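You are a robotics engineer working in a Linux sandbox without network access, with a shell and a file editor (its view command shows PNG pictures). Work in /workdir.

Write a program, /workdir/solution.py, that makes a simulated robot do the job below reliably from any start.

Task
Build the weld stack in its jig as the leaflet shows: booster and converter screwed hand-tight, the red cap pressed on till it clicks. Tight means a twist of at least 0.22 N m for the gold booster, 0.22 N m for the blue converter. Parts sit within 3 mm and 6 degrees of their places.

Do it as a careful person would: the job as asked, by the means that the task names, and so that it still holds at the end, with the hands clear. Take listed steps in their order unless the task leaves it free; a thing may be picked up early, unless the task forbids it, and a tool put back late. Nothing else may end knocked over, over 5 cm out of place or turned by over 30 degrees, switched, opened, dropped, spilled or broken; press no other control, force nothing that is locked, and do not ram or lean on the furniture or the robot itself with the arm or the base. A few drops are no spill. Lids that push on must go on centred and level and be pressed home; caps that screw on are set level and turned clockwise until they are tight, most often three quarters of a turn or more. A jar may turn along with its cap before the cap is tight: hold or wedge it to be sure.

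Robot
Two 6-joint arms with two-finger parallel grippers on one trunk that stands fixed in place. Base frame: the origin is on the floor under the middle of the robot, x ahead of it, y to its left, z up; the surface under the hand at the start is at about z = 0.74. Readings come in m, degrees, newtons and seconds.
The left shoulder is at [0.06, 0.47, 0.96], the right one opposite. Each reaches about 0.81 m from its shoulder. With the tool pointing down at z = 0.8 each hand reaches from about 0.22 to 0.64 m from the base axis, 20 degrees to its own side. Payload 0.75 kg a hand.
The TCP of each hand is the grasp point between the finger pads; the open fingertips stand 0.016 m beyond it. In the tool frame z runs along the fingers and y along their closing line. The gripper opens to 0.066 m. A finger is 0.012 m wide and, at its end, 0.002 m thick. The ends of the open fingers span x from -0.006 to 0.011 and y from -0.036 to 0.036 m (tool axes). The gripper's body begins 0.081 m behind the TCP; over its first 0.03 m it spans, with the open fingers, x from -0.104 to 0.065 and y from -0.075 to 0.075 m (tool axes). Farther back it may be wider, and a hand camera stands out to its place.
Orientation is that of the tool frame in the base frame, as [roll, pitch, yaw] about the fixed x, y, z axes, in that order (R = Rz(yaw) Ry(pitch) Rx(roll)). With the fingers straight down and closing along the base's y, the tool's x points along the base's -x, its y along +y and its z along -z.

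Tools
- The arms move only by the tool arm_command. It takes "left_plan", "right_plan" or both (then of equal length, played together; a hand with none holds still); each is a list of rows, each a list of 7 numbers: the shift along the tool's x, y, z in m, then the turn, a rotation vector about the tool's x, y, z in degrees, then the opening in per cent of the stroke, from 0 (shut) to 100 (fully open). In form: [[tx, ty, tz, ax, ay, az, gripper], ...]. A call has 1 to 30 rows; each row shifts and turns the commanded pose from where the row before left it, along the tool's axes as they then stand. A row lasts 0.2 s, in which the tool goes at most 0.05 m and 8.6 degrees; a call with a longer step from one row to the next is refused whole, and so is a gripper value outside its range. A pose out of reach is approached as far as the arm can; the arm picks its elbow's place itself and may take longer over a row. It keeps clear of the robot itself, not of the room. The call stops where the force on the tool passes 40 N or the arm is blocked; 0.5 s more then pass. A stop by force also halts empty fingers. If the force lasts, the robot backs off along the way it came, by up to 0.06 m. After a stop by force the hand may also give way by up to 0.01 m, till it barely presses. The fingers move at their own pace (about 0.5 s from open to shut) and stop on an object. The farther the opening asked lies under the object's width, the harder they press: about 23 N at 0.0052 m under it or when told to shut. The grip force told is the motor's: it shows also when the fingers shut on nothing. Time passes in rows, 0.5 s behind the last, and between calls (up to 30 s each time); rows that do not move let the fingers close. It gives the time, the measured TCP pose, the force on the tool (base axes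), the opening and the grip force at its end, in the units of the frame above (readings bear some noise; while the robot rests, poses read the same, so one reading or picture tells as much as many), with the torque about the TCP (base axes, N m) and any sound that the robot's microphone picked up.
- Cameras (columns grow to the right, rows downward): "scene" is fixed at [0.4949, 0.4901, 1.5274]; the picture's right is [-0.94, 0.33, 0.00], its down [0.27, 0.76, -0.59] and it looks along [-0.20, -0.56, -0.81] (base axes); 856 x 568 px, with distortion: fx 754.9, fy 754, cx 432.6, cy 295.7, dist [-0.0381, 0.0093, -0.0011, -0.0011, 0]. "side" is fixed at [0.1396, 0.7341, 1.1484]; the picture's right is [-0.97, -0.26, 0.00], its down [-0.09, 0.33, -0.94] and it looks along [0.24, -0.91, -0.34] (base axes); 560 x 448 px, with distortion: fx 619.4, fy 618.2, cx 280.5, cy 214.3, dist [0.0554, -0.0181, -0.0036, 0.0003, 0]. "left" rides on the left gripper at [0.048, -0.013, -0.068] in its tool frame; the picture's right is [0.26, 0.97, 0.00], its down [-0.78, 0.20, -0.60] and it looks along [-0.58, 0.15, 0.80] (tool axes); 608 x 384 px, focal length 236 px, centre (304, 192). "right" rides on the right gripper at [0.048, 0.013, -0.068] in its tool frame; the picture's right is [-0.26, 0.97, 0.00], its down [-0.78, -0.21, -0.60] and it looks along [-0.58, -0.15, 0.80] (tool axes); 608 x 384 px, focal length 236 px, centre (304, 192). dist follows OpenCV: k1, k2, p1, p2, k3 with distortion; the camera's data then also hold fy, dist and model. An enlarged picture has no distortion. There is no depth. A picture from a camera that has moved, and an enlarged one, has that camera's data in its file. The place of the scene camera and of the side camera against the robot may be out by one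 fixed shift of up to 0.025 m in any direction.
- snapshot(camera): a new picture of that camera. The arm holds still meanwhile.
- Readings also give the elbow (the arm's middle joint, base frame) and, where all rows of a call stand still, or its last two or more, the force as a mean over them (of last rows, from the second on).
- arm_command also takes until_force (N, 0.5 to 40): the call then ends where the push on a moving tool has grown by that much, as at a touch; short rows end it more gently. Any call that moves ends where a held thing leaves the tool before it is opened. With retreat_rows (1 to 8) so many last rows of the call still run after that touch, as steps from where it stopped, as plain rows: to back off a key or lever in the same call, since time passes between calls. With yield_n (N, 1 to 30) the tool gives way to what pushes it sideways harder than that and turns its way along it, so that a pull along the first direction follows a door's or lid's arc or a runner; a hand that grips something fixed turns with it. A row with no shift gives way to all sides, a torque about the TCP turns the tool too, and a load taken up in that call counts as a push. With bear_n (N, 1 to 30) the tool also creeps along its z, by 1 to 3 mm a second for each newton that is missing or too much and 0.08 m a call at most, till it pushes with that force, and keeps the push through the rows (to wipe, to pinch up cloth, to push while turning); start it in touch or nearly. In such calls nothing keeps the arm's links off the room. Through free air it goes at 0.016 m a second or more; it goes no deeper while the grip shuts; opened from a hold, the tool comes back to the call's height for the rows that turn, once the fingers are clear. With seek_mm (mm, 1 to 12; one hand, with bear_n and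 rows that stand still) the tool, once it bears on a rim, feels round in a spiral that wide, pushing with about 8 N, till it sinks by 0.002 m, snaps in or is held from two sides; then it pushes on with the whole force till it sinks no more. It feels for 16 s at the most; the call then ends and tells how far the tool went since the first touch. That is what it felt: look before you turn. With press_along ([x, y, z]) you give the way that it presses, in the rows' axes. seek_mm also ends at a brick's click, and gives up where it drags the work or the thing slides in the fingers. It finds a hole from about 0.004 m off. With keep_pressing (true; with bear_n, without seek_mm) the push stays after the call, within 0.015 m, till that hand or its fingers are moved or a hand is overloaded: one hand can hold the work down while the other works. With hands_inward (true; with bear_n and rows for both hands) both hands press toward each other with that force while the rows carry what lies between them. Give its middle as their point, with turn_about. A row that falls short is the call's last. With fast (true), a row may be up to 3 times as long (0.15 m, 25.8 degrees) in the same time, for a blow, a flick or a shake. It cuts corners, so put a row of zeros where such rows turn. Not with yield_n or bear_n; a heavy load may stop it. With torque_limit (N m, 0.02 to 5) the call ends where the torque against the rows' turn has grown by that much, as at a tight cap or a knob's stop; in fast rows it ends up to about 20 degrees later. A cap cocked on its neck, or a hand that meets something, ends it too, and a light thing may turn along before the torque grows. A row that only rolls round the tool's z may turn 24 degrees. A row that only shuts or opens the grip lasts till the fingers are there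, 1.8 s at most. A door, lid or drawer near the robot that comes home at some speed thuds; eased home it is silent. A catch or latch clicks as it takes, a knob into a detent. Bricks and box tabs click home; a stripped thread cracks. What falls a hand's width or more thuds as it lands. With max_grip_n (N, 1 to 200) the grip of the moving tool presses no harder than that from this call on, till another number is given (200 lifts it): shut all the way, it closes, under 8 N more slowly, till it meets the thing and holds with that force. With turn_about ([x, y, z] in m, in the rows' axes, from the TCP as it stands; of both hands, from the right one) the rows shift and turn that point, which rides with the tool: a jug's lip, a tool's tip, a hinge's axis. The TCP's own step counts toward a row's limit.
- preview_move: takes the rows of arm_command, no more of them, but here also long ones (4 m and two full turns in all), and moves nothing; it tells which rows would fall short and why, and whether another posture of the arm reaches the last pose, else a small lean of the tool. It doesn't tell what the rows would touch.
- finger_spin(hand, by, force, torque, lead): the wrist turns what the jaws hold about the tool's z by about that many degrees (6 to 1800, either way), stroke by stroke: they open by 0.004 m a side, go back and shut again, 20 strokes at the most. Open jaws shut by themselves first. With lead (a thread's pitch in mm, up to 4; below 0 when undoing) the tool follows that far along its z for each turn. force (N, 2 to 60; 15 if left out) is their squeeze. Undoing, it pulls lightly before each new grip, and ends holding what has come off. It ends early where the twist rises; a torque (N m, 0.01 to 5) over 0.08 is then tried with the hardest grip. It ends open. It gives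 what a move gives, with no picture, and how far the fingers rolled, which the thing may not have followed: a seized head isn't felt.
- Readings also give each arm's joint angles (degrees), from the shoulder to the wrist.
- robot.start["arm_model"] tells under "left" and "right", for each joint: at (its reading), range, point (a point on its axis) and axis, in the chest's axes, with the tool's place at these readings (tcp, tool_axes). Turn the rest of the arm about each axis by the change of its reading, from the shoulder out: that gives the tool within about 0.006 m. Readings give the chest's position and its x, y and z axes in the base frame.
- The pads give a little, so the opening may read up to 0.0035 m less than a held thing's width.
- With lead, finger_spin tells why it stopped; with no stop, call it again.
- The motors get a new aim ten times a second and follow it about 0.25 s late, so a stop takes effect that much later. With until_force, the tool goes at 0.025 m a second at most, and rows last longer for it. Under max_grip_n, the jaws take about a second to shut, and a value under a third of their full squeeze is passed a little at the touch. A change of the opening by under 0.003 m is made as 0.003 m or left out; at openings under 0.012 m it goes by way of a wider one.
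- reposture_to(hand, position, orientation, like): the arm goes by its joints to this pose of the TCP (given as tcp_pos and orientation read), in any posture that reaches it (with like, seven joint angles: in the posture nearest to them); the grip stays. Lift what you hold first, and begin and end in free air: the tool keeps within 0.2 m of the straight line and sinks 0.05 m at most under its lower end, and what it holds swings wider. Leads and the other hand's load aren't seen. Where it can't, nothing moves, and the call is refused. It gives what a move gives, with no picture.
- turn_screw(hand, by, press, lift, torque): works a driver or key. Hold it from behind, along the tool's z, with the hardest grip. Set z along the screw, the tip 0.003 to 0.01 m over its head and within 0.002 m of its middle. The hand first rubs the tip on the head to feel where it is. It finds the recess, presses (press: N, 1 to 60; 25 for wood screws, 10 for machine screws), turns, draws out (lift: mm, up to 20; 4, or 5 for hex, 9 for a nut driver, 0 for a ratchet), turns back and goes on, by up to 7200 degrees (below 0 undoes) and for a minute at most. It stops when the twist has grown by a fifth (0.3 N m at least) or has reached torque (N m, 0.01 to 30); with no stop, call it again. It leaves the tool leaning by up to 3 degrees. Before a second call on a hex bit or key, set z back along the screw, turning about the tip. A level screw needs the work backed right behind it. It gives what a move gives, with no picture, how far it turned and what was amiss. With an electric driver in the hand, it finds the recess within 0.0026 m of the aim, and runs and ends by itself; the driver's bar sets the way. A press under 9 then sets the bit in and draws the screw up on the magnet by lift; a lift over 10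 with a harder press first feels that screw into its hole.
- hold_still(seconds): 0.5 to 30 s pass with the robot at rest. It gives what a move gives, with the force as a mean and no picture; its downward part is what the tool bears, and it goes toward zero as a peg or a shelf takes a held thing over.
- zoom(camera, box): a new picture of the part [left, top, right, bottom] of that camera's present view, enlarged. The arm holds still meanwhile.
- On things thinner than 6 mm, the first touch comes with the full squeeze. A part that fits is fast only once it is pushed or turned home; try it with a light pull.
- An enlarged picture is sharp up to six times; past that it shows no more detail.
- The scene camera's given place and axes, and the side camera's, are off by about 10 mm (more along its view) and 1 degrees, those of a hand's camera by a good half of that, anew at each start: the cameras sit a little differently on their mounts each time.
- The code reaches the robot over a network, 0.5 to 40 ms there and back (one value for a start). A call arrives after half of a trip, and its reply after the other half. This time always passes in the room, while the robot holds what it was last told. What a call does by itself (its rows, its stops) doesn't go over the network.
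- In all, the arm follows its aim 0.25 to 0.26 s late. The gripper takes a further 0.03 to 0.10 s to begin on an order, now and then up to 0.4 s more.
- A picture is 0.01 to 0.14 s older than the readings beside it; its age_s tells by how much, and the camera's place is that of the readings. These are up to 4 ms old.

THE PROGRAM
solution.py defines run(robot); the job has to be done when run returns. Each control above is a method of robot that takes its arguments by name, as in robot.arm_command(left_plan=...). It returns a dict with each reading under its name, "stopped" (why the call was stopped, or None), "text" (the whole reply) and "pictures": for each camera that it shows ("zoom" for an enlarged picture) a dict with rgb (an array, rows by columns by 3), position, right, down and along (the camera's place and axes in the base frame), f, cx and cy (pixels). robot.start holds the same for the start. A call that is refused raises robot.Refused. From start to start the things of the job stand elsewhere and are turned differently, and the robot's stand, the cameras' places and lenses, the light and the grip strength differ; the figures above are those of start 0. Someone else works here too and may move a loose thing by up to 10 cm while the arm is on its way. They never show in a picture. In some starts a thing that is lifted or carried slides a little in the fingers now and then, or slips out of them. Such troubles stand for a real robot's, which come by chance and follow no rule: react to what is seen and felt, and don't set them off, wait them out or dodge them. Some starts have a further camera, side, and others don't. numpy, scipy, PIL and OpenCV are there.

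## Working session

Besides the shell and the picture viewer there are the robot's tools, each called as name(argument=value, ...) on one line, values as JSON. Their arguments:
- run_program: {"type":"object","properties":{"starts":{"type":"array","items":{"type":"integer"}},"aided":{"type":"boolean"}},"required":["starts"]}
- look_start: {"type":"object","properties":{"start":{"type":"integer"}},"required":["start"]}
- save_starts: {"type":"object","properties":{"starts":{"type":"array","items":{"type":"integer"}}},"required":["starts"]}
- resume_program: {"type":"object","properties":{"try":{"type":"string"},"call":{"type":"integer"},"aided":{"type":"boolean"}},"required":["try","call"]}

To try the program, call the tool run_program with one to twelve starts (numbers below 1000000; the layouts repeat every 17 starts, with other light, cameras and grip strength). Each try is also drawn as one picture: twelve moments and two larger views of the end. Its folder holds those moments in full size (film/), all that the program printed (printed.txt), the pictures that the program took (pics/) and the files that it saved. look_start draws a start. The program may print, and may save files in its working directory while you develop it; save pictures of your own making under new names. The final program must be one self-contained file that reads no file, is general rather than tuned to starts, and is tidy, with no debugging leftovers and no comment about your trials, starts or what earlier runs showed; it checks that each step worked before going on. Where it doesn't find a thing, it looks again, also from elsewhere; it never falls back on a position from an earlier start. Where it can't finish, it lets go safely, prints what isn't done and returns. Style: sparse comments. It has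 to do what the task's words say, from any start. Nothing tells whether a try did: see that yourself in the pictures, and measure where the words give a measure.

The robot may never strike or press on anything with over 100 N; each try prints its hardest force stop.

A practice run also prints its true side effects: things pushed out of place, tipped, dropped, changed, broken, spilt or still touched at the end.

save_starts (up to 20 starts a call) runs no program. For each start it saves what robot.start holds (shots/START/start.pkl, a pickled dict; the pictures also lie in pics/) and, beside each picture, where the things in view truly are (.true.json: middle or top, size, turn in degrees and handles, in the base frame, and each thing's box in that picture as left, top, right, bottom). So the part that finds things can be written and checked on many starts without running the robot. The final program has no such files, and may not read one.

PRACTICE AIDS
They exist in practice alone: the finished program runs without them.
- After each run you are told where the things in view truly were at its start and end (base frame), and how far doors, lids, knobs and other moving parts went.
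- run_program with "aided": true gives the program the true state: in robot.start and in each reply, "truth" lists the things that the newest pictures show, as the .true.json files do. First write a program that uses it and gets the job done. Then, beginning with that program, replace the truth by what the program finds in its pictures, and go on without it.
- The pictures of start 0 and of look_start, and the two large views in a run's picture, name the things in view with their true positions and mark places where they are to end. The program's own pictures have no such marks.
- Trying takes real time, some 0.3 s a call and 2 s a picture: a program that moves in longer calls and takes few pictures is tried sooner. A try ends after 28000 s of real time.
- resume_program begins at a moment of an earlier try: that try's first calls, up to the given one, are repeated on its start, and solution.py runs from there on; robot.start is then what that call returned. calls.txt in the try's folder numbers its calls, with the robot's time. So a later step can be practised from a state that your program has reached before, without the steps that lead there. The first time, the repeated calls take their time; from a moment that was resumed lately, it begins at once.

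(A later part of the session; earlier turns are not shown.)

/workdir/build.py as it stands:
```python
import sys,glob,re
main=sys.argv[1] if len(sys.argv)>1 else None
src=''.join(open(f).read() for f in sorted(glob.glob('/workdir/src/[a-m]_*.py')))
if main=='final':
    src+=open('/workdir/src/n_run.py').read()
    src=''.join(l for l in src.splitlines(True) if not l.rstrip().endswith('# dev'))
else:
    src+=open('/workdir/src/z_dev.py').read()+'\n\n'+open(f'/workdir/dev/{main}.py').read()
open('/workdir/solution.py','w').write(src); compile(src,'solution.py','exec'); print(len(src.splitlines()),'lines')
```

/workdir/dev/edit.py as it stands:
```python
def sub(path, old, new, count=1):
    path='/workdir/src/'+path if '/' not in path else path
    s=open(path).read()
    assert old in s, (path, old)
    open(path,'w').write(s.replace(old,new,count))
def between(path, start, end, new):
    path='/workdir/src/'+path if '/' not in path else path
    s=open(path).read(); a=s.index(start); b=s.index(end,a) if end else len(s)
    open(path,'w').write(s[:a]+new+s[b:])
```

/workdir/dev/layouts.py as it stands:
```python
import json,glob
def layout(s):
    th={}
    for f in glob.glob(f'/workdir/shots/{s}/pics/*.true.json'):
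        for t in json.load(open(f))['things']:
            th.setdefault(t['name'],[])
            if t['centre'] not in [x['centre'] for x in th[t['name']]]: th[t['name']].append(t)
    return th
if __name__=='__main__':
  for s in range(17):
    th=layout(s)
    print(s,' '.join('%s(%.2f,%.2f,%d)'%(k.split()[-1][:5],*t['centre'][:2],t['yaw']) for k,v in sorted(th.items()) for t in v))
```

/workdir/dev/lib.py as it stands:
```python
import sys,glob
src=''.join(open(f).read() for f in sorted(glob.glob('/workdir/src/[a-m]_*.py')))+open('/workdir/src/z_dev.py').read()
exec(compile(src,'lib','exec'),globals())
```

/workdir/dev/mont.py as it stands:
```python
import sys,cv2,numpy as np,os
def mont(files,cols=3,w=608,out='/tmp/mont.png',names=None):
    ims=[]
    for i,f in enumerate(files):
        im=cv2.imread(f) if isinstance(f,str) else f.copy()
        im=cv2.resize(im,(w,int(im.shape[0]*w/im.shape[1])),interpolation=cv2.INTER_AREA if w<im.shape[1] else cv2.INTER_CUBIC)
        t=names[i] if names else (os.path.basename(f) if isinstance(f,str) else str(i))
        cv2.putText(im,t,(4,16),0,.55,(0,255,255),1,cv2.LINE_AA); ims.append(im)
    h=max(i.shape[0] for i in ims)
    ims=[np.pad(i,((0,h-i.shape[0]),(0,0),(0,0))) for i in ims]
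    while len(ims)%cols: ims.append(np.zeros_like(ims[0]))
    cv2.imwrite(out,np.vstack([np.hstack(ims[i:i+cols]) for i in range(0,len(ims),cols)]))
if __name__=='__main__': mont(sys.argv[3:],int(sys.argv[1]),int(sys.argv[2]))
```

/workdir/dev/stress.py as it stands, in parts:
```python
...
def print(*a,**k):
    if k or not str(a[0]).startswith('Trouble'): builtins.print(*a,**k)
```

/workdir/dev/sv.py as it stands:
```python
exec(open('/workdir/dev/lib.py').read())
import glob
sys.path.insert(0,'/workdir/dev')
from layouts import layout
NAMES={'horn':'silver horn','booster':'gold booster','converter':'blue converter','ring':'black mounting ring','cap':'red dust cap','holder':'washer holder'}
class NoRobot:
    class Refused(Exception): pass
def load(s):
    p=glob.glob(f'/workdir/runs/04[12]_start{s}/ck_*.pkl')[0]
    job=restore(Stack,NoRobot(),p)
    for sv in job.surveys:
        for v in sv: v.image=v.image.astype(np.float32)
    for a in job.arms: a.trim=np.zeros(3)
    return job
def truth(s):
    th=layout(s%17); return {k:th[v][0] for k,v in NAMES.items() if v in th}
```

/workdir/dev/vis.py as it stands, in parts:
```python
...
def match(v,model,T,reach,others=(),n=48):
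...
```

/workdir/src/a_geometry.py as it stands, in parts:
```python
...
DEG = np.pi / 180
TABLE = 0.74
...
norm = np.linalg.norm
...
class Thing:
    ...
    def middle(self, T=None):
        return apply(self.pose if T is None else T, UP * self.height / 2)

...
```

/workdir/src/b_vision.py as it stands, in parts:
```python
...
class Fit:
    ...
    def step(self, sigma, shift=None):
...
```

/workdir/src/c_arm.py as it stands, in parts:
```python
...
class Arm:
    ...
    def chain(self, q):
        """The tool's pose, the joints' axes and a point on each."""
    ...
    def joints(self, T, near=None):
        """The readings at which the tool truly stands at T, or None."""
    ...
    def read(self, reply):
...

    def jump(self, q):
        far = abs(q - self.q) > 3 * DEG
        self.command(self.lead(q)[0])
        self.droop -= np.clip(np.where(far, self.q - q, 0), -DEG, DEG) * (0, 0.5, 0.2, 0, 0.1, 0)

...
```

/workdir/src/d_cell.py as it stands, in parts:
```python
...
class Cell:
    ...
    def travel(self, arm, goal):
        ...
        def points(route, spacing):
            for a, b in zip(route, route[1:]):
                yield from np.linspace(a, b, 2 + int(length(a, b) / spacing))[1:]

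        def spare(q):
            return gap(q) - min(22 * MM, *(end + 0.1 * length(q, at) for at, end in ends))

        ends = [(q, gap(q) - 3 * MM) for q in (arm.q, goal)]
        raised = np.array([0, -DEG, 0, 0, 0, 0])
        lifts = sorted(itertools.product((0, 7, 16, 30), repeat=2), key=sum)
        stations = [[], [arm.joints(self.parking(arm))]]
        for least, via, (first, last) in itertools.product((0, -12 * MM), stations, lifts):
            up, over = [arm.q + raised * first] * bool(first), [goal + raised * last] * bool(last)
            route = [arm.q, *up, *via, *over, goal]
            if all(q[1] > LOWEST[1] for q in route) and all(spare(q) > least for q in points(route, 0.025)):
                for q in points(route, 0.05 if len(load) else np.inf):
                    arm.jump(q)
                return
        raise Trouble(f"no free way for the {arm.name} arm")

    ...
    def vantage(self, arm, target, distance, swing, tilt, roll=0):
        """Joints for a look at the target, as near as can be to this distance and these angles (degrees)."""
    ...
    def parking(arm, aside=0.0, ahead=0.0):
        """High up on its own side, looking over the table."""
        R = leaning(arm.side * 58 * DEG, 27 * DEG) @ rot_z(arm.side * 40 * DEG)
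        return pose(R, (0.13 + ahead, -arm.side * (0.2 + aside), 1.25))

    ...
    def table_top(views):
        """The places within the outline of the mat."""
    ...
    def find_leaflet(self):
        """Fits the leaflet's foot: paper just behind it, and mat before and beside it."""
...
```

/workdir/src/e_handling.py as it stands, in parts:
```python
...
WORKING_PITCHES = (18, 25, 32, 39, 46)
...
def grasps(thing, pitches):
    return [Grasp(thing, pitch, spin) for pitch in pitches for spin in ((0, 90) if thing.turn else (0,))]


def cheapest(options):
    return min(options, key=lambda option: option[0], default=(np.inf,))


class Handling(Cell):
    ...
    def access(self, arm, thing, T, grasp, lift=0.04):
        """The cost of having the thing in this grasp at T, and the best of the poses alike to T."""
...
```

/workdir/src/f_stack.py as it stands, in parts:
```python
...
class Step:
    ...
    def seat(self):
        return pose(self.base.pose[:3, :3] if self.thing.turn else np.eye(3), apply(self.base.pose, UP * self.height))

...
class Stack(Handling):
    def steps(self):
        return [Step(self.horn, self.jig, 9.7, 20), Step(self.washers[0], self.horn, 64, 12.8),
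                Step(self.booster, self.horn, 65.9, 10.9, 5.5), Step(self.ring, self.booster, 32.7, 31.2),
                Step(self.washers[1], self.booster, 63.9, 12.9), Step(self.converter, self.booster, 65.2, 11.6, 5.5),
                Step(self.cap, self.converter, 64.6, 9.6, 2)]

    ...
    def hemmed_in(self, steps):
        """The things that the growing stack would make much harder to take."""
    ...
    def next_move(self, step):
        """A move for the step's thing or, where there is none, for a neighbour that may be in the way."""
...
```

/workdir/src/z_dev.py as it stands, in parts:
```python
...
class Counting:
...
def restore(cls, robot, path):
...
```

resume_program(try="053_start96", call=225)

```text
start 96: the program ran to its end; ended at 321 s after 11 calls; force stops 1, the hardest at 40 N; side effects: stack horn on the floor; picture: runs/055_start96/film.png
truly, at the start (base frame, m): silver horn middle [0.466, 0.306, 0.778], turned -34.0 degrees; copper washer middle [0.626, 0.204, 0.756], turned -98.0 degrees; black mounting ring middle [0.304, 0.096, 0.747], turned 81.0 degrees; copper washer middle [0.617, 0.146, 0.756], turned -98.0 degrees; gold booster middle [0.495, -0.149, 0.761], turned 66.0 degrees; blue converter middle [0.315, -0.129, 0.761], turned -177.0 degrees; red dust cap middle [0.427, -0.11, 0.748], turned -177.0 degrees; washer holder middle [0.621, 0.175, 0.749], turned -98.0 degrees
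truly, at the end (base frame, m): silver horn middle [0.771, 0.438, 0.02], turned -63.0 degrees; copper washer middle [0.626, 0.204, 0.756], turned -98.0 degrees; black mounting ring middle [0.304, 0.096, 0.747], turned 81.0 degrees; copper washer middle [0.617, 0.146, 0.756], turned -98.0 degrees; gold booster middle [0.495, -0.149, 0.761], turned 66.0 degrees; blue converter middle [0.315, -0.129, 0.761], turned -177.0 degrees; red dust cap middle [0.427, -0.11, 0.748], turned -177.0 degrees
start [ 57.8  61.   39.1  39.2  37.9 -45.9] [0.3771 0.1881 0.8757] park [ 82.2 -21.6  77.5  -7.4 100.1  61.8]
the right arm was stopped: stopped (right hand): the arm was blocked; the commanded pose i
shoulder16 1.3s [ 0.  15.   0.8  0.4 -0.5 -0.4] [0.3773 0.1883 0.8841] [-2.3 -3.  -0.9]
back 0.8s [ 0.  -0.5  0.2 -0.  -0.   0.1] [0.3773 0.1883 0.8802] [-2.2 -4.7  1. ]
part 0.10 0.9s [ 0.   0.2 -0.6 -0.3  0.3  0.2] [0.3392 0.1844 0.9329] [ 4.4  5.3 -0.7]
back 1.0s [ 0.  -0.3 -0.2 -0.3  0.5  0.3] [0.3764 0.1883 0.8795] [-2.6 -4.2  1.5]
the right arm was stopped: stopped (right hand): the arm was blocked; the commanded pose i
part 0.25 1.3s [-1.2 16.9 -1.3  2.7 -3.2 -4.9] [0.2947 0.1583 0.8312] [-0.9 -0.9  0.3]
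back 1.0s [-0.  -0.3  0.  -0.4  0.6  0.6] [0.3765 0.1871 0.8771] [-4.2 -6.1  0.9]
the right arm was stopped: stopped (right hand): the force on the tool passed its limit at
part 0.50 1.4s [ -5.4  36.2  -6.   10.7 -14.8 -23.6] [0.2662 0.1342 0.8071] [ 1.9  3.8 -0.8]
back 1.1s [-0.1  0.   0.1  0.2  0.3 -0.2] [0.3768 0.1875 0.8749] [-4.6 -5.4  1.3]
the right arm was stopped: stopped (right hand): the arm was blocked; the commanded pose i
shoulder16 1.2s [-0.  15.1  1.1  0.5 -0.9 -0.8] [0.3783 0.1877 0.8816] [-0.6 -2.2  0. ]
park 2.3s [-0.1  0.2  0.1  0.1 -0.4  0. ] [ 0.1306 -0.198   1.249 ] [0.6 2.7 3. ]
```

```bash
cd /workdir && python3 build.py final && cat > /tmp/v.py <<'E'
exec(open('/workdir/dev/sv.py').read())
def st(arm,q): return norm((arm.chain(q)[2][3]-arm.shoulder)[:2])
for s in range(17,34):
    job=load(s); job.overview=job.surveys[0]; job.find_leaflet(); out=[]; tr=truth(s)
    for arm in job.arms:
        L=[job.vantage(arm,job.jig.middle(),*w) for w in ((0.28, 15, 30), (0.24, -45, 25), (0.22, 0, 15, 60), (0.22, 50, 22), (0.25, 10, 55),(0.22, -10, 15, -60), (0.3, 25, 40, -30), (0.26, -25, 45, 30))]
        out.append('%s r%.2f max %.3f q2 %.0f'%(arm.name[0],norm((job.jig.middle()-arm.shoulder)[:2]),max(st(arm,q) for q in L),max(q[1] for q in L)/DEG))
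    job.floor=TABLE; job.top=job.table_top(job.overview); step=job.steps()[0]
    c,T,arm,g=cheapest([(*job.access(arm,job.horn,step.seat(),g,.06),arm,g) for arm in job.arms for g in grasps(job.horn,WORKING_PITCHES)])
    q=arm.joints(T@g.tool); print(s,out,'horn seat %.3f %.0f'%(st(arm,q),q[1]/DEG))
arm=job.arms[0]; print(st(arm,np.array([57.8,61,39.1,39,38,-46])*DEG))
E
python3 /tmp/v.py
```

```text
1810 lines
17 ['r r0.62 max 0.558 q2 47', 'l r0.63 max 0.566 q2 50'] horn seat 0.542 50
18 ['r r0.64 max 0.577 q2 54', 'l r0.66 max 0.587 q2 59'] horn seat 0.552 54
19 ['r r0.54 max 0.474 q2 28', 'l r0.71 max 0.590 q2 60'] horn seat 0.497 39
20 ['r r0.61 max 0.543 q2 43', 'l r0.63 max 0.551 q2 44'] horn seat 0.535 48
21 ['r r0.68 max 0.587 q2 59', 'l r0.62 max 0.553 q2 46'] horn seat 0.535 50
22 ['r r0.58 max 0.520 q2 37', 'l r0.60 max 0.542 q2 43'] horn seat 0.517 44
23 ['r r0.61 max 0.554 q2 46', 'l r0.63 max 0.568 q2 51'] horn seat 0.536 49
24 ['r r0.58 max 0.512 q2 36', 'l r0.60 max 0.542 q2 43'] horn seat 0.513 43
25 ['r r0.51 max 0.450 q2 25', 'l r0.75 max 0.585 q2 58'] horn seat 0.476 36
26 ['r r0.51 max 0.444 q2 23', 'l r0.75 max 0.581 q2 56'] horn seat 0.456 33
27 ['r r0.54 max 0.476 q2 29', 'l r0.71 max 0.584 q2 58'] horn seat 0.496 39
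28 ['r r0.61 max 0.541 q2 43', 'l r0.64 max 0.570 q2 51'] horn seat 0.536 49
29 ['r r0.61 max 0.539 q2 42', 'l r0.63 max 0.559 q2 48'] horn seat 0.532 48
30 ['r r0.54 max 0.478 q2 30', 'l r0.71 max 0.586 q2 58'] horn seat 0.499 40
31 ['r r0.62 max 0.541 q2 42', 'l r0.63 max 0.553 q2 46'] horn seat 0.539 49
32 ['r r0.61 max 0.551 q2 45', 'l r0.70 max 0.582 q2 56'] horn seat 0.534 48
33 ['r r0.55 max 0.479 q2 30', 'l r0.64 max 0.579 q2 55'] horn seat 0.499 40
0.5866072790198191
```

```bash
cd /workdir && cat > dev/t6.py <<'E'
def run(robot):
    job=restore(Stack,Counting(robot),'/workdir/runs/053_start96/ck_75.pkl')
    arm=job.arms[0]; arm.read(robot.start); arm.aim=None; q0=arm.q.copy(); park=arm.joints(job.parking(arm))
    def st(q): return norm((arm.chain(q)[2][3]-arm.shoulder)[:2])
    def go(q):
        try: arm.jump(q); return 'ok'
        except Trouble as e: return 'X%.0f'%((arm.q-q)[1]/DEG)
    arm.read(job.robot.hold_still(seconds=.5))
    for d2,d3,d5 in ((0,0,0),(-6,10,-4),(-12,19,-7),(-18,27,-9),(-24,34,-10)):
        q=q0+np.array([0,d2,d3,0,d5,0])*DEG; out=[]
        for lift in (3,3,6,6,10,10,16,16,30,30):
            go(q); go(q); arm.read(job.robot.hold_still(seconds=1)); out.append('%d:'%lift+go(q-np.array([0,lift,0,0,0,0])*DEG))
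        print('%.3f'%st(q),(q/DEG).round()[1:3],*out)
E
python3 build.py t6
```

```text
1963 lines
```

resume_program(try="053_start96", call=225)

```text
start 96: the program ran to its end; ended at 521 s after 201 calls; force stops 1, the hardest at 40 N; side effects: stack horn on the floor; picture: runs/056_start96/film.png
truly, at the start (base frame, m): silver horn middle [0.466, 0.306, 0.778], turned -34.0 degrees; copper washer middle [0.626, 0.204, 0.756], turned -98.0 degrees; black mounting ring middle [0.304, 0.096, 0.747], turned 81.0 degrees; copper washer middle [0.617, 0.146, 0.756], turned -98.0 degrees; gold booster middle [0.495, -0.149, 0.761], turned 66.0 degrees; blue converter middle [0.315, -0.129, 0.761], turned -177.0 degrees; red dust cap middle [0.427, -0.11, 0.748], turned -177.0 degrees; washer holder middle [0.621, 0.175, 0.749], turned -98.0 degrees
truly, at the end (base frame, m): copper washer middle [0.626, 0.204, 0.756], turned -98.0 degrees; black mounting ring middle [0.304, 0.096, 0.747], turned 81.0 degrees; copper washer middle [0.617, 0.146, 0.756], turned -98.0 degrees; gold booster middle [0.495, -0.149, 0.761], turned 66.0 degrees; blue converter middle [0.315, -0.129, 0.761], turned -177.0 degrees; red dust cap middle [0.427, -0.11, 0.748], turned -177.0 degrees
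0.587 [61. 39.] 3:ok 3:ok 6:ok 6:ok 10:X9 10:ok 16:X15 16:X15 30:X29 30:X29
0.571 [55. 49.] 3:ok 3:ok 6:ok 6:ok 10:ok 10:ok 16:X13 16:X14 30:X28 30:X28
0.552 [49. 58.] 3:ok 3:ok 6:ok 6:ok 10:ok 10:ok 16:X9 16:ok 30:X25 30:X23
0.532 [43. 66.] 3:ok 3:ok 6:ok 6:ok 10:ok 10:ok 16:ok 16:ok 30:ok 30:ok
0.510 [37. 73.] 3:ok 3:ok 6:ok 6:ok 10:ok 10:ok 16:ok 16:ok 30:ok 30:ok
```

```bash
cd /workdir && python3 - <<'E'
exec(open('dev/edit.py').read())
sub('c_arm.py','''    def jump(self, q):''','''    def may_stall(self, q):
        """Stretched out, the shoulder can only be raised a little at a time."""
        wrist = self.chain(self.q)[2][3]
        return norm((wrist - self.shoulder)[:2]) > 0.51 and q[1] < self.q[1] - 5 * DEG

    def jump(self, q):''')
sub('d_cell.py','''                for q in points(route, 0.05 if len(load) else np.inf):
                    arm.jump(q)
                return''','''                for a, b in zip(route, route[1:]):
                    for q in list(points([a, b], 0.05))[:-1]:
                        if len(load) or arm.may_stall(b):
                            arm.jump(q)
                    arm.jump(b)
                return''')
E
python3 build.py stress && python3 - <<'E'
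# offline smoke test of the planner on a pegged washer
exec(open('/workdir/dev/sv.py').read())
job=restore(Stack,NoRobot(),'/workdir/runs/051_start29/ck_'+sorted(int(f.split('_')[-1][:-4]) for f in glob.glob('/workdir/runs/051_start29/ck_*'))[-1].__str__()+'.pkl')
job.washers[0].pegged=np.True_; st=job.steps()[1]; print(job.next_move(st)[1][1].pitch, job.hemmed_in(job.steps()))
E
```

```text
1991 lines
25 []
```

run_program(starts=[92,93,94,95,97,98,99,100,101], aided=true)

```text
start 92: the program ran to its end; ended at 370 s after 270 calls; force stops 0; side effects: none; picture: runs/057_start92/film.png
truly, at the start (base frame, m): silver horn middle [0.497, -0.033, 0.778], turned -61.0 degrees; copper washer middle [0.391, 0.185, 0.756], turned -74.0 degrees; black mounting ring middle [0.289, 0.161, 0.747], turned 25.0 degrees; copper washer middle [0.406, 0.129, 0.756], turned -74.0 degrees; gold booster middle [0.431, -0.257, 0.761], turned 25.0 degrees; blue converter middle [0.474, -0.139, 0.761], turned 33.0 degrees; red dust cap middle [0.257, -0.338, 0.748], turned 32.0 degrees; washer holder middle [0.399, 0.157, 0.749], turned -74.0 degrees; leaflet middle [0.654, 0.084, 0.873], turned -91.0 degrees
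truly, at the end (base frame, m): silver horn middle [0.529, -0.024, 0.76], turned -96.0 degrees; copper washer middle [0.391, 0.185, 0.756], turned -74.0 degrees; black mounting ring middle [0.289, 0.161, 0.747], turned 25.0 degrees; copper washer middle [0.406, 0.129, 0.756], turned -74.0 degrees; gold booster middle [0.431, -0.257, 0.761], turned 25.0 degrees; blue converter middle [0.401, -0.181, 0.761], turned -59.0 degrees; red dust cap middle [0.257, -0.338, 0.748], turned 32.0 degrees
['first washer', 'horn', 'cap']
RESULT failed horn

start 93: the program ran to its end; ended at 2647 s after 2214 calls; force stops 0; side effects: none; picture: runs/057_start93/film.png
truly, at the start (base frame, m): silver horn middle [0.335, 0.103, 0.778], turned 173.0 degrees; copper washer middle [0.465, 0.099, 0.756], turned -85.0 degrees; black mounting ring middle [0.35, -0.049, 0.747], turned 147.0 degrees; copper washer middle [0.471, 0.042, 0.756], turned -85.0 degrees; gold booster middle [0.576, -0.104, 0.761], turned 120.0 degrees; blue converter middle [0.29, -0.144, 0.761], turned 125.0 degrees; red dust cap middle [0.305, -0.247, 0.748], turned 32.0 degrees; washer holder middle [0.468, 0.071, 0.749], turned -85.0 degrees
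truly, at the end (base frame, m): silver horn middle [0.465, -0.16, 0.788], turned 89.0 degrees; copper washer middle [0.466, -0.16, 0.815], turned 23.0 degrees; black mounting ring middle [0.465, -0.16, 0.856], turned 90.0 degrees; copper washer middle [0.465, -0.16, 0.88], turned -85.0 degrees; gold booster middle [0.465, -0.16, 0.854], turned 159.0 degrees; blue converter middle [0.465, -0.16, 0.918], turned 125.0 degrees; red dust cap middle [0.465, -0.16, 0.953], turned 26.0 degrees
['first washer', 'converter', 'cap']
RESULT built

start 94: the program ran to its end; ended at 2261 s after 1895 calls; force stops 0; side effects: none; picture: runs/057_start94/film.png
truly, at the start (base frame, m): silver horn middle [0.343, -0.035, 0.778], turned -10.0 degrees; copper washer middle [0.436, 0.059, 0.756], turned -64.0 degrees; black mounting ring middle [0.313, 0.105, 0.747], turned 68.0 degrees; copper washer middle [0.462, 0.006, 0.756], turned -64.0 degrees; gold booster middle [0.597, -0.435, 0.761], turned 138.0 degrees; blue converter middle [0.575, -0.156, 0.761], turned 48.0 degrees; red dust cap middle [0.393, -0.448, 0.748], turned -61.0 degrees; washer holder middle [0.449, 0.032, 0.749], turned -64.0 degrees; leaflet middle [0.734, -0.16, 0.873], turned -90.0 degrees
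truly, at the end (base frame, m): silver horn middle [0.465, -0.16, 0.788], turned 89.0 degrees; copper washer middle [0.465, -0.159, 0.815], turned -122.0 degrees; black mounting ring middle [0.464, -0.159, 0.856], turned -6.0 degrees; copper washer middle [0.465, -0.16, 0.88], turned -98.0 degrees; gold booster middle [0.465, -0.16, 0.854], turned -144.0 degrees; blue converter middle [0.465, -0.16, 0.918], turned -65.0 degrees; red dust cap middle [0.465, -0.16, 0.953], turned 58.0 degrees
['first washer', 'ring', 'cap']
RESULT built

start 95: the program ran to its end; ended at 2000 s after 1618 calls; force stops 0; side effects: none; picture: runs/057_start95/film.png
truly, at the start (base frame, m): silver horn middle [0.347, -0.022, 0.778], turned 133.0 degrees; copper washer middle [0.551, 0.15, 0.756], turned -72.0 degrees; black mounting ring middle [0.344, 0.117, 0.747], turned 55.0 degrees; copper washer middle [0.568, 0.094, 0.756], turned -72.0 degrees; gold booster middle [0.415, -0.285, 0.761], turned -106.0 degrees; blue converter middle [0.572, -0.207, 0.761], turned -116.0 degrees; red dust cap middle [0.36, -0.17, 0.748], turned -32.0 degrees; washer holder middle [0.56, 0.122, 0.749], turned -72.0 degrees; leaflet middle [0.725, -0.013, 0.873], turned -88.0 degrees
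truly, at the end (base frame, m): silver horn middle [0.465, -0.11, 0.788], turned 89.0 degrees; copper washer middle [0.466, -0.11, 0.815], turned -61.0 degrees; black mounting ring middle [0.465, -0.109, 0.856], turned -4.0 degrees; copper washer middle [0.562, 0.068, 0.747], turned -77.0 degrees; gold booster middle [0.465, -0.11, 0.854], turned -138.0 degrees; blue converter middle [0.465, -0.11, 0.918], turned 132.0 degrees; red dust cap middle [0.465, -0.11, 0.953], turned -18.0 degrees
['second washer', 'converter', 'cap']
RESULT built

start 97: the program ran to its end; ended at 2504 s after 2115 calls; force stops 0; side effects: none; picture: runs/057_start97/film.png
truly, at the start (base frame, m): silver horn middle [0.433, 0.172, 0.778], turned -100.0 degrees; copper washer middle [0.548, 0.132, 0.756], turned -87.0 degrees; black mounting ring middle [0.312, 0.062, 0.747], turned -103.0 degrees; copper washer middle [0.552, 0.074, 0.756], turned -87.0 degrees; gold booster middle [0.55, -0.057, 0.761], turned -38.0 degrees; blue converter middle [0.521, -0.208, 0.761], turned -55.0 degrees; red dust cap middle [0.466, -0.288, 0.748], turned 125.0 degrees; washer holder middle [0.55, 0.103, 0.749], turned -87.0 degrees
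truly, at the end (base frame, m): silver horn middle [0.465, -0.01, 0.788], turned -91.0 degrees; copper washer middle [0.465, -0.01, 0.815], turned -134.0 degrees; black mounting ring middle [0.465, -0.01, 0.856], turned -52.0 degrees; copper washer middle [0.465, -0.01, 0.88], turned -110.0 degrees; gold booster middle [0.465, -0.01, 0.854], turned 155.0 degrees; blue converter middle [0.465, -0.01, 0.918], turned -106.0 degrees; red dust cap middle [0.465, -0.01, 0.953], turned 41.0 degrees
['first washer', 'booster', 'cap']
RESULT built

start 98: the program ran to its end; ended at 2646 s after 2250 calls; force stops 0; side effects: none; picture: runs/057_start98/film.png
truly, at the start (base frame, m): silver horn middle [0.348, 0.033, 0.778], turned 169.0 degrees; copper washer middle [0.441, 0.171, 0.756], turned -90.0 degrees; black mounting ring middle [0.574, -0.037, 0.747], turned -54.0 degrees; copper washer middle [0.441, 0.113, 0.756], turned -90.0 degrees; gold booster middle [0.307, -0.188, 0.761], turned 88.0 degrees; blue converter middle [0.393, -0.161, 0.761], turned 161.0 degrees; red dust cap middle [0.556, -0.127, 0.748], turned 26.0 degrees; washer holder middle [0.441, 0.142, 0.749], turned -90.0 degrees
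truly, at the end (base frame, m): silver horn middle [0.465, -0.11, 0.788], turned -91.0 degrees; copper washer middle [0.465, -0.109, 0.815], turned -44.0 degrees; black mounting ring middle [0.465, -0.109, 0.856], turned -61.0 degrees; copper washer middle [0.466, -0.11, 0.88], turned -59.0 degrees; gold booster middle [0.465, -0.11, 0.854], turned 134.0 degrees; blue converter middle [0.465, -0.11, 0.918], turned -79.0 degrees; red dust cap middle [0.465, -0.11, 0.953], turned -15.0 degrees
['first washer', 'horn', 'cap']
RESULT built

start 99: the program ran to its end; ended at 2301 s after 1968 calls; force stops 0; side effects: none; picture: runs/057_start99/film.png
truly, at the start (base frame, m): silver horn middle [0.33, -0.057, 0.778], turned 50.0 degrees; copper washer middle [0.465, 0.253, 0.756], turned -126.0 degrees; black mounting ring middle [0.335, 0.049, 0.747], turned 98.0 degrees; copper washer middle [0.431, 0.207, 0.756], turned -126.0 degrees; gold booster middle [0.289, -0.282, 0.761], turned -139.0 degrees; blue converter middle [0.575, -0.101, 0.761], turned -95.0 degrees; red dust cap middle [0.557, 0.096, 0.748], turned -77.0 degrees; washer holder middle [0.448, 0.23, 0.749], turned -126.0 degrees
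truly, at the end (base frame, m): silver horn middle [0.465, -0.01, 0.788], turned 89.0 degrees; copper washer middle [0.465, -0.01, 0.815], turned -163.0 degrees; black mounting ring middle [0.465, -0.01, 0.856], turned 45.0 degrees; copper washer middle [0.465, -0.009, 0.88], turned 143.0 degrees; gold booster middle [0.465, -0.01, 0.854], turned 166.0 degrees; blue converter middle [0.465, -0.01, 0.918], turned -168.0 degrees; red dust cap middle [0.465, -0.01, 0.953], turned -80.0 degrees
['first washer', 'horn', 'cap']
RESULT built

start 100: the program ran to its end; ended at 2138 s after 1788 calls; force stops 0; side effects: none; picture: runs/057_start100/film.png
truly, at the start (base frame, m): silver horn middle [0.36, 0.105, 0.778], turned 164.0 degrees; copper washer middle [0.56, 0.158, 0.756], turned -97.0 degrees; black mounting ring middle [0.387, 0.221, 0.747], turned 178.0 degrees; copper washer middle [0.553, 0.101, 0.756], turned -97.0 degrees; gold booster middle [0.385, -0.385, 0.761], turned -118.0 degrees; blue converter middle [0.608, -0.141, 0.761], turned 36.0 degrees; red dust cap middle [0.484, -0.353, 0.748], turned 85.0 degrees; washer holder middle [0.557, 0.129, 0.749], turned -97.0 degrees; leaflet middle [0.777, -0.053, 0.873], turned -91.0 degrees
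truly, at the end (base frame, m): silver horn middle [0.515, -0.06, 0.788], turned 89.0 degrees; copper washer middle [0.515, -0.06, 0.815], turned -152.0 degrees; black mounting ring middle [0.516, -0.06, 0.856], turned -173.0 degrees; copper washer middle [0.557, 0.053, 0.741], turned -107.0 degrees; gold booster middle [0.515, -0.06, 0.854], turned 130.0 degrees; blue converter middle [0.57, -0.079, 0.773], turned 7.0 degrees; red dust cap middle [0.484, -0.353, 0.748], turned 85.0 degrees
['second washer', 'converter', 'cap']
RESULT failed converter

start 101: the program ran to its end; ended at 2457 s after 2035 calls; force stops 0; side effects: none; picture: runs/057_start101/film.png
truly, at the start (base frame, m): silver horn middle [0.496, 0.246, 0.778], turned -123.0 degrees; copper washer middle [0.498, 0.125, 0.756], turned -79.0 degrees; black mounting ring middle [0.262, 0.202, 0.747], turned 10.0 degrees; copper washer middle [0.508, 0.068, 0.756], turned -79.0 degrees; gold booster middle [0.288, -0.086, 0.761], turned -125.0 degrees; blue converter middle [0.518, -0.161, 0.761], turned 146.0 degrees; red dust cap middle [0.405, -0.215, 0.748], turned -134.0 degrees; washer holder middle [0.503, 0.096, 0.749], turned -79.0 degrees; leaflet middle [0.676, -0.116, 0.873], turned -90.0 degrees
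truly, at the end (base frame, m): silver horn middle [0.415, -0.06, 0.788], turned 90.0 degrees; copper washer middle [0.416, -0.06, 0.815], turned -151.0 degrees; black mounting ring middle [0.415, -0.06, 0.856], turned 110.0 degrees; copper washer middle [0.416, -0.06, 0.88], turned -133.0 degrees; gold booster middle [0.415, -0.06, 0.854], turned -176.0 degrees; blue converter middle [0.415, -0.06, 0.918], turned -85.0 degrees; red dust cap middle [0.415, -0.06, 0.953], turned -88.0 degrees
['first washer', 'booster', 'cap']
RESULT built
```

```bash
cd /workdir && python3 build.py final && for s in 95 100; do grep -A6 "INJECTED drop of second" runs/057_start$s/log.txt | cut -c1-200; done; for s in 93 94 97 98; do grep "gauge second washer\|gauge first washer" runs/057_start$s/log.txt | tail -1| cut -c1-200; done; grep -h "gauge first washer" runs/057_start9[3478]/log.txt | cut -c1-140 | head -12
```

```text
1818 lines
[905 1094s] TROUBLE INJECTED drop of second washer
[919 1115s] gauge second washer | horn 0.61 first washer 0.29 booster 0.62 ring 0.63 second washer 0.54 ; horn 0.59 first washer 0.37 booster 0.65 ring 0.66 second washer 0.49
[919 1115s] trim [-0.2  0.2 -0.2] cams [array([-0.3,  0.4,  0.3]), array([0.2, 0.1, 0.3])]
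[919 1115s] measured [-0.26 -0.08 -0.84] lean 1.2
[919 1115s] CHECKPOINT second washer fast 919
[925 1120s] scene | jig 0.76
[925 1120s] plan converter cost 4.9 take 0.8 right -116 0 False [ 0.39   -0.441   0.7607] [0. 1. 0.]
[1434 1705s] TROUBLE INJECTED drop of second washer
[1447 1723s] gauge second washer | horn 0.57 first washer 0.00 booster 0.60 ring 0.64 second washer 0.49 ; horn 0.59 first washer 0.00 booster 0.61 ring 0.62 second washer 0.48
[1447 1723s] trim [ 0.1 -0.   0.2] cams [array([0. , 0.2, 0.1]), array([-0. ,  0.5,  0.1])]
[1447 1723s] measured [-0.09  0.06 -0.94] lean 1.2
[1447 1723s] CHECKPOINT second washer fast 1447
[1463 1735s] scene | jig 0.78
[1463 1735s] plan converter cost 7.0 take 6.7 right 46 0 True [ 0.5176 -0.0609  0.8808] [0. 0. 1.]
[1523 1802s] gauge second washer | horn 0.44 first washer 0.00 booster 0.58 ring 0.61 second washer 0.62 ; horn 0.58 first washer 0.10 booster 0.56 ring 0.62 second washer 0.68
[1321 1543s] gauge second washer | horn 0.49 first washer 0.00 booster 0.56 ring 0.70 second washer 0.61 ; horn 0.58 first washer 0.15 booster 0.54 ring 0.68 second washer 0.62
[1518 1771s] gauge second washer | horn 0.44 first washer 0.21 booster 0.53 ring 0.67 second washer 0.58 ; horn 0.47 first washer 0.10 booster 0.60 ring 0.65 second washer 0.66
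[1657 1913s] gauge second washer | horn 0.58 first washer 0.09 booster 0.60 ring 0.68 second washer 0.60 ; horn 0.56 first washer 0.14 booster 0.65 ring 0.66 second washer 0.64
[336 381s] gauge first washer | horn 0.63 first washer 0.27 ; horn 0.63 first washer 0.26
[652 748s] gauge first washer | horn 0.68 first washer 0.00 ; horn 0.69 first washer 0.70
[669 768s] gauge first washer | horn 0.63 first washer 0.07 ; horn 0.67 first washer 0.68
[690 793s] gauge first washer | horn 0.64 first washer 0.29 ; horn 0.63 first washer 0.70
[699 806s] gauge first washer | horn 0.66 first washer 0.67 ; horn 0.63 first washer 0.62
[454 506s] gauge first washer | horn 0.70 first washer 0.40 ; horn 0.69 first washer 0.35
[534 591s] gauge first washer | horn 0.74 first washer 0.61 ; horn 0.71 first washer 0.77
[552 612s] gauge first washer | horn 0.70 first washer 0.58 ; horn 0.69 first washer 0.77
[567 629s] gauge first washer | horn 0.65 first washer 0.57 ; horn 0.66 first washer 0.75
[576 640s] gauge first washer | horn 0.68 first washer 0.69 ; horn 0.65 first washer 0.74
[348 388s] gauge first washer | horn 0.71 first washer 0.33 ; horn 0.64 first washer 0.28
[498 553s] gauge first washer | horn 0.74 first washer 0.52 ; horn 0.67 first washer 0.73
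```

```bash
cd /workdir; python3 dev/mont.py 2 700 runs/057_start95/dbg/0919_0_gauge.png runs/057_start95/dbg/0919_1_gauge.png runs/057_start93/dbg/1523_0_gauge.png runs/057_start93/dbg/1523_1_gauge.png; grep -h -A2 "gauge second washer" runs/05[17]_start*/log.txt runs/045_start*/log.txt | grep measured | cut -d' ' -f3- | tr '\n' ';' | cut -c1-1500
```

```text
measured [-0.2   0.68 -0.3 ] lean 0.6;measured [-0.73  0.37 -0.25] lean 0.3;measured [ 0.21  0.44 -0.17] lean 0.6;measured [-0.27 -0.77 -0.29] lean 0.5;measured [-0.17  0.59 -0.23] lean 0.6;measured [-0.09  0.06 -0.94] lean 1.2;measured [-0.35 -0.59 -0.34] lean 0.3;measured [-0.8  -0.03 -0.25] lean 0.7;measured [ 0.47  0.02 -0.24] lean 0.7;measured [-0.26 -0.08 -0.84] lean 1.2;measured [ 0.12 -0.44 -0.2 ] lean 0.3;measured [ 0.43  0.33 -0.27] lean 0.6;measured [ 0.11  0.4  -0.23] lean 0.7;measured [-0.99 -0.43 -0.27] lean 0.3;measured [-0.93  0.22 -0.12] lean 0.4;measured [-0.63  0.54 -0.22] lean 0.5;measured [ 0.04 -0.38 -0.11] lean 0.6;measured [-0.43 -0.15 -0.21] lean 0.6;measured [ 0.05 -0.4  -0.21] lean 0.6;measured [-0.34  0.18 -0.24] lean 0.3;measured [-0.88 -0.19 -0.23] lean 0.7;measured [-0.76  0.26 -0.25] lean 0.4;measured [-0.45  0.61 -0.25] lean 0.3;measured [ 0.27 -0.2  -0.12] lean 0.6;
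```

View /tmp/mont.png

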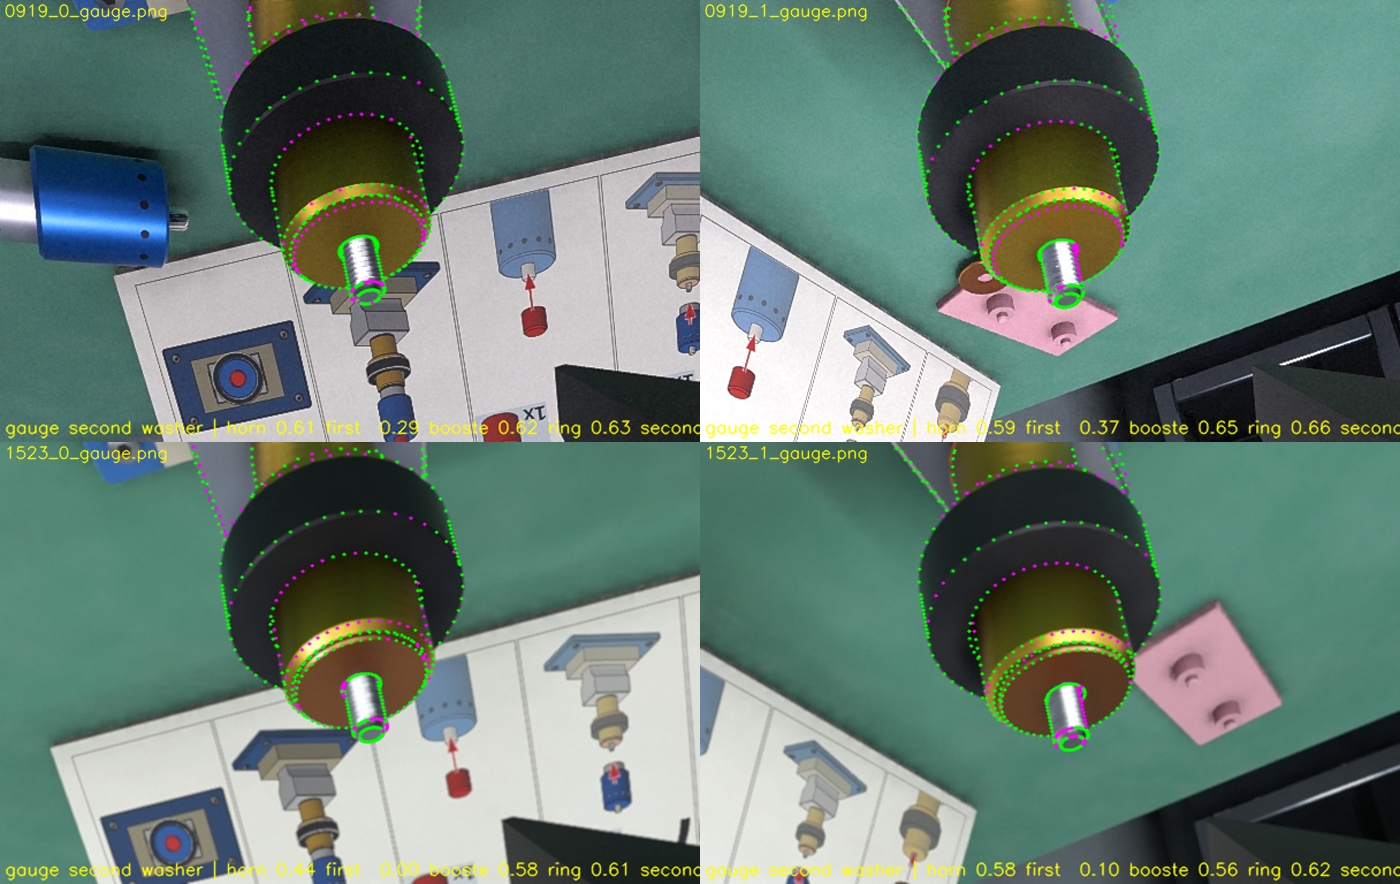

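```bash
cd /workdir && cat > /tmp/h.py <<'E'
import glob,re,cv2,numpy as np
MAT=np.array([84,125,111],np.float32)
def hues(f,box):
    im=cv2.GaussianBlur(cv2.imread(f)[:,:,::-1].astype(np.float32),(0,0),.8)
    hue,sat,val=cv2.split(cv2.cvtColor(im/255,cv2.COLOR_RGB2HSV)); green=(hue>120)&(hue<185)&(sat>.2)&(val>.15)
    gain=MAT/np.median(im[green],0) if green.mean()>.03 else 1
    hue,sat,val=cv2.split(cv2.cvtColor(im*gain/255,cv2.COLOR_RGB2HSV))
    m=(hue>5)&(hue<70)&(sat>.35); m=cv2.erode(m.astype(np.uint8),np.ones((7,7)))>0; m[-25:]=0
    H,W=m.shape; k=np.zeros_like(m); k[int(H*box[0]):int(H*box[1]),int(W*.35):int(W*.65)]=1; m&=k
    return (np.percentile(hue[m],[10,50,90]) if m.sum()>200 else None), green.mean()
out={}
for d in sorted(glob.glob('runs/04[45]_start*')+glob.glob('runs/05[17]_start*')):
    L=open(d+'/log.txt').read().splitlines()
    for i,l in enumerate(L):
        m=re.match(r'\[(\d+) \d+s\] (before (?:first|second) washer|gauge first washer|gauge second washer|before booster)',l)
        if not m: continue
        kind=m[2].replace('before first','before').replace('before second','before')
        if kind.startswith('gauge') and not any('measured' in x for x in L[i+1:i+3]): continue
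        for f in glob.glob(f'{d}/dbg/{int(m[1]):04d}_*_{kind.split()[0]}.png'):
            box=(.52,.62) if kind=='gauge second washer' else (.25,.75)
            h,g=hues(f,box)
            if h is not None: out.setdefault(kind,[]).append((*h,g,f))
for k,v in out.items():
    a=np.array([x[:4] for x in v]); print(k,len(v),'median hue pct 0,5,50,95,100:',np.percentile(a[:,1],[0,5,50,95,100]).round(),'p10',np.percentile(a[:,0],[0,5,50]).round(),'p90',np.percentile(a[:,2],[50,95,100]).round(),'min green %.2f'%a[:,3].min())
print([(round(x[1]),x[4][5:-10]) for x in sorted(out['gauge second washer'],key=lambda x:-x[1])[:8]])
E
python3 /tmp/h.py
```

```text
before washer 99 median hue pct 0,5,50,95,100: [21. 22. 23. 25. 33.] p10 [19. 21. 22.] p90 [23. 30. 38.] min green 0.21
gauge first washer 72 median hue pct 0,5,50,95,100: [21. 21. 22. 23. 25.] p10 [18. 19. 20.] p90 [23. 44. 46.] min green 0.20
before booster 154 median hue pct 0,5,50,95,100: [39. 40. 42. 46. 56.] p10 [36. 36. 38.] p90 [52. 62. 66.] min green 0.35
gauge second washer 70 median hue pct 0,5,50,95,100: [21. 21. 22. 33. 44.] p10 [19. 19. 21.] p90 [22. 34. 45.] min green 0.24
[(44, '057_start100/dbg/1447_1'), (41, '057_start100/dbg/1447_0'), (40, '057_start95/dbg/0919_0'), (40, '057_start95/dbg/0919_1'), (24, '057_start101/dbg/1287_1'), (23, '045_start84/dbg/1031_1'), (23, '044_start67/dbg/1060_1'), (23, '045_start68/dbg/0945_1')]
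```

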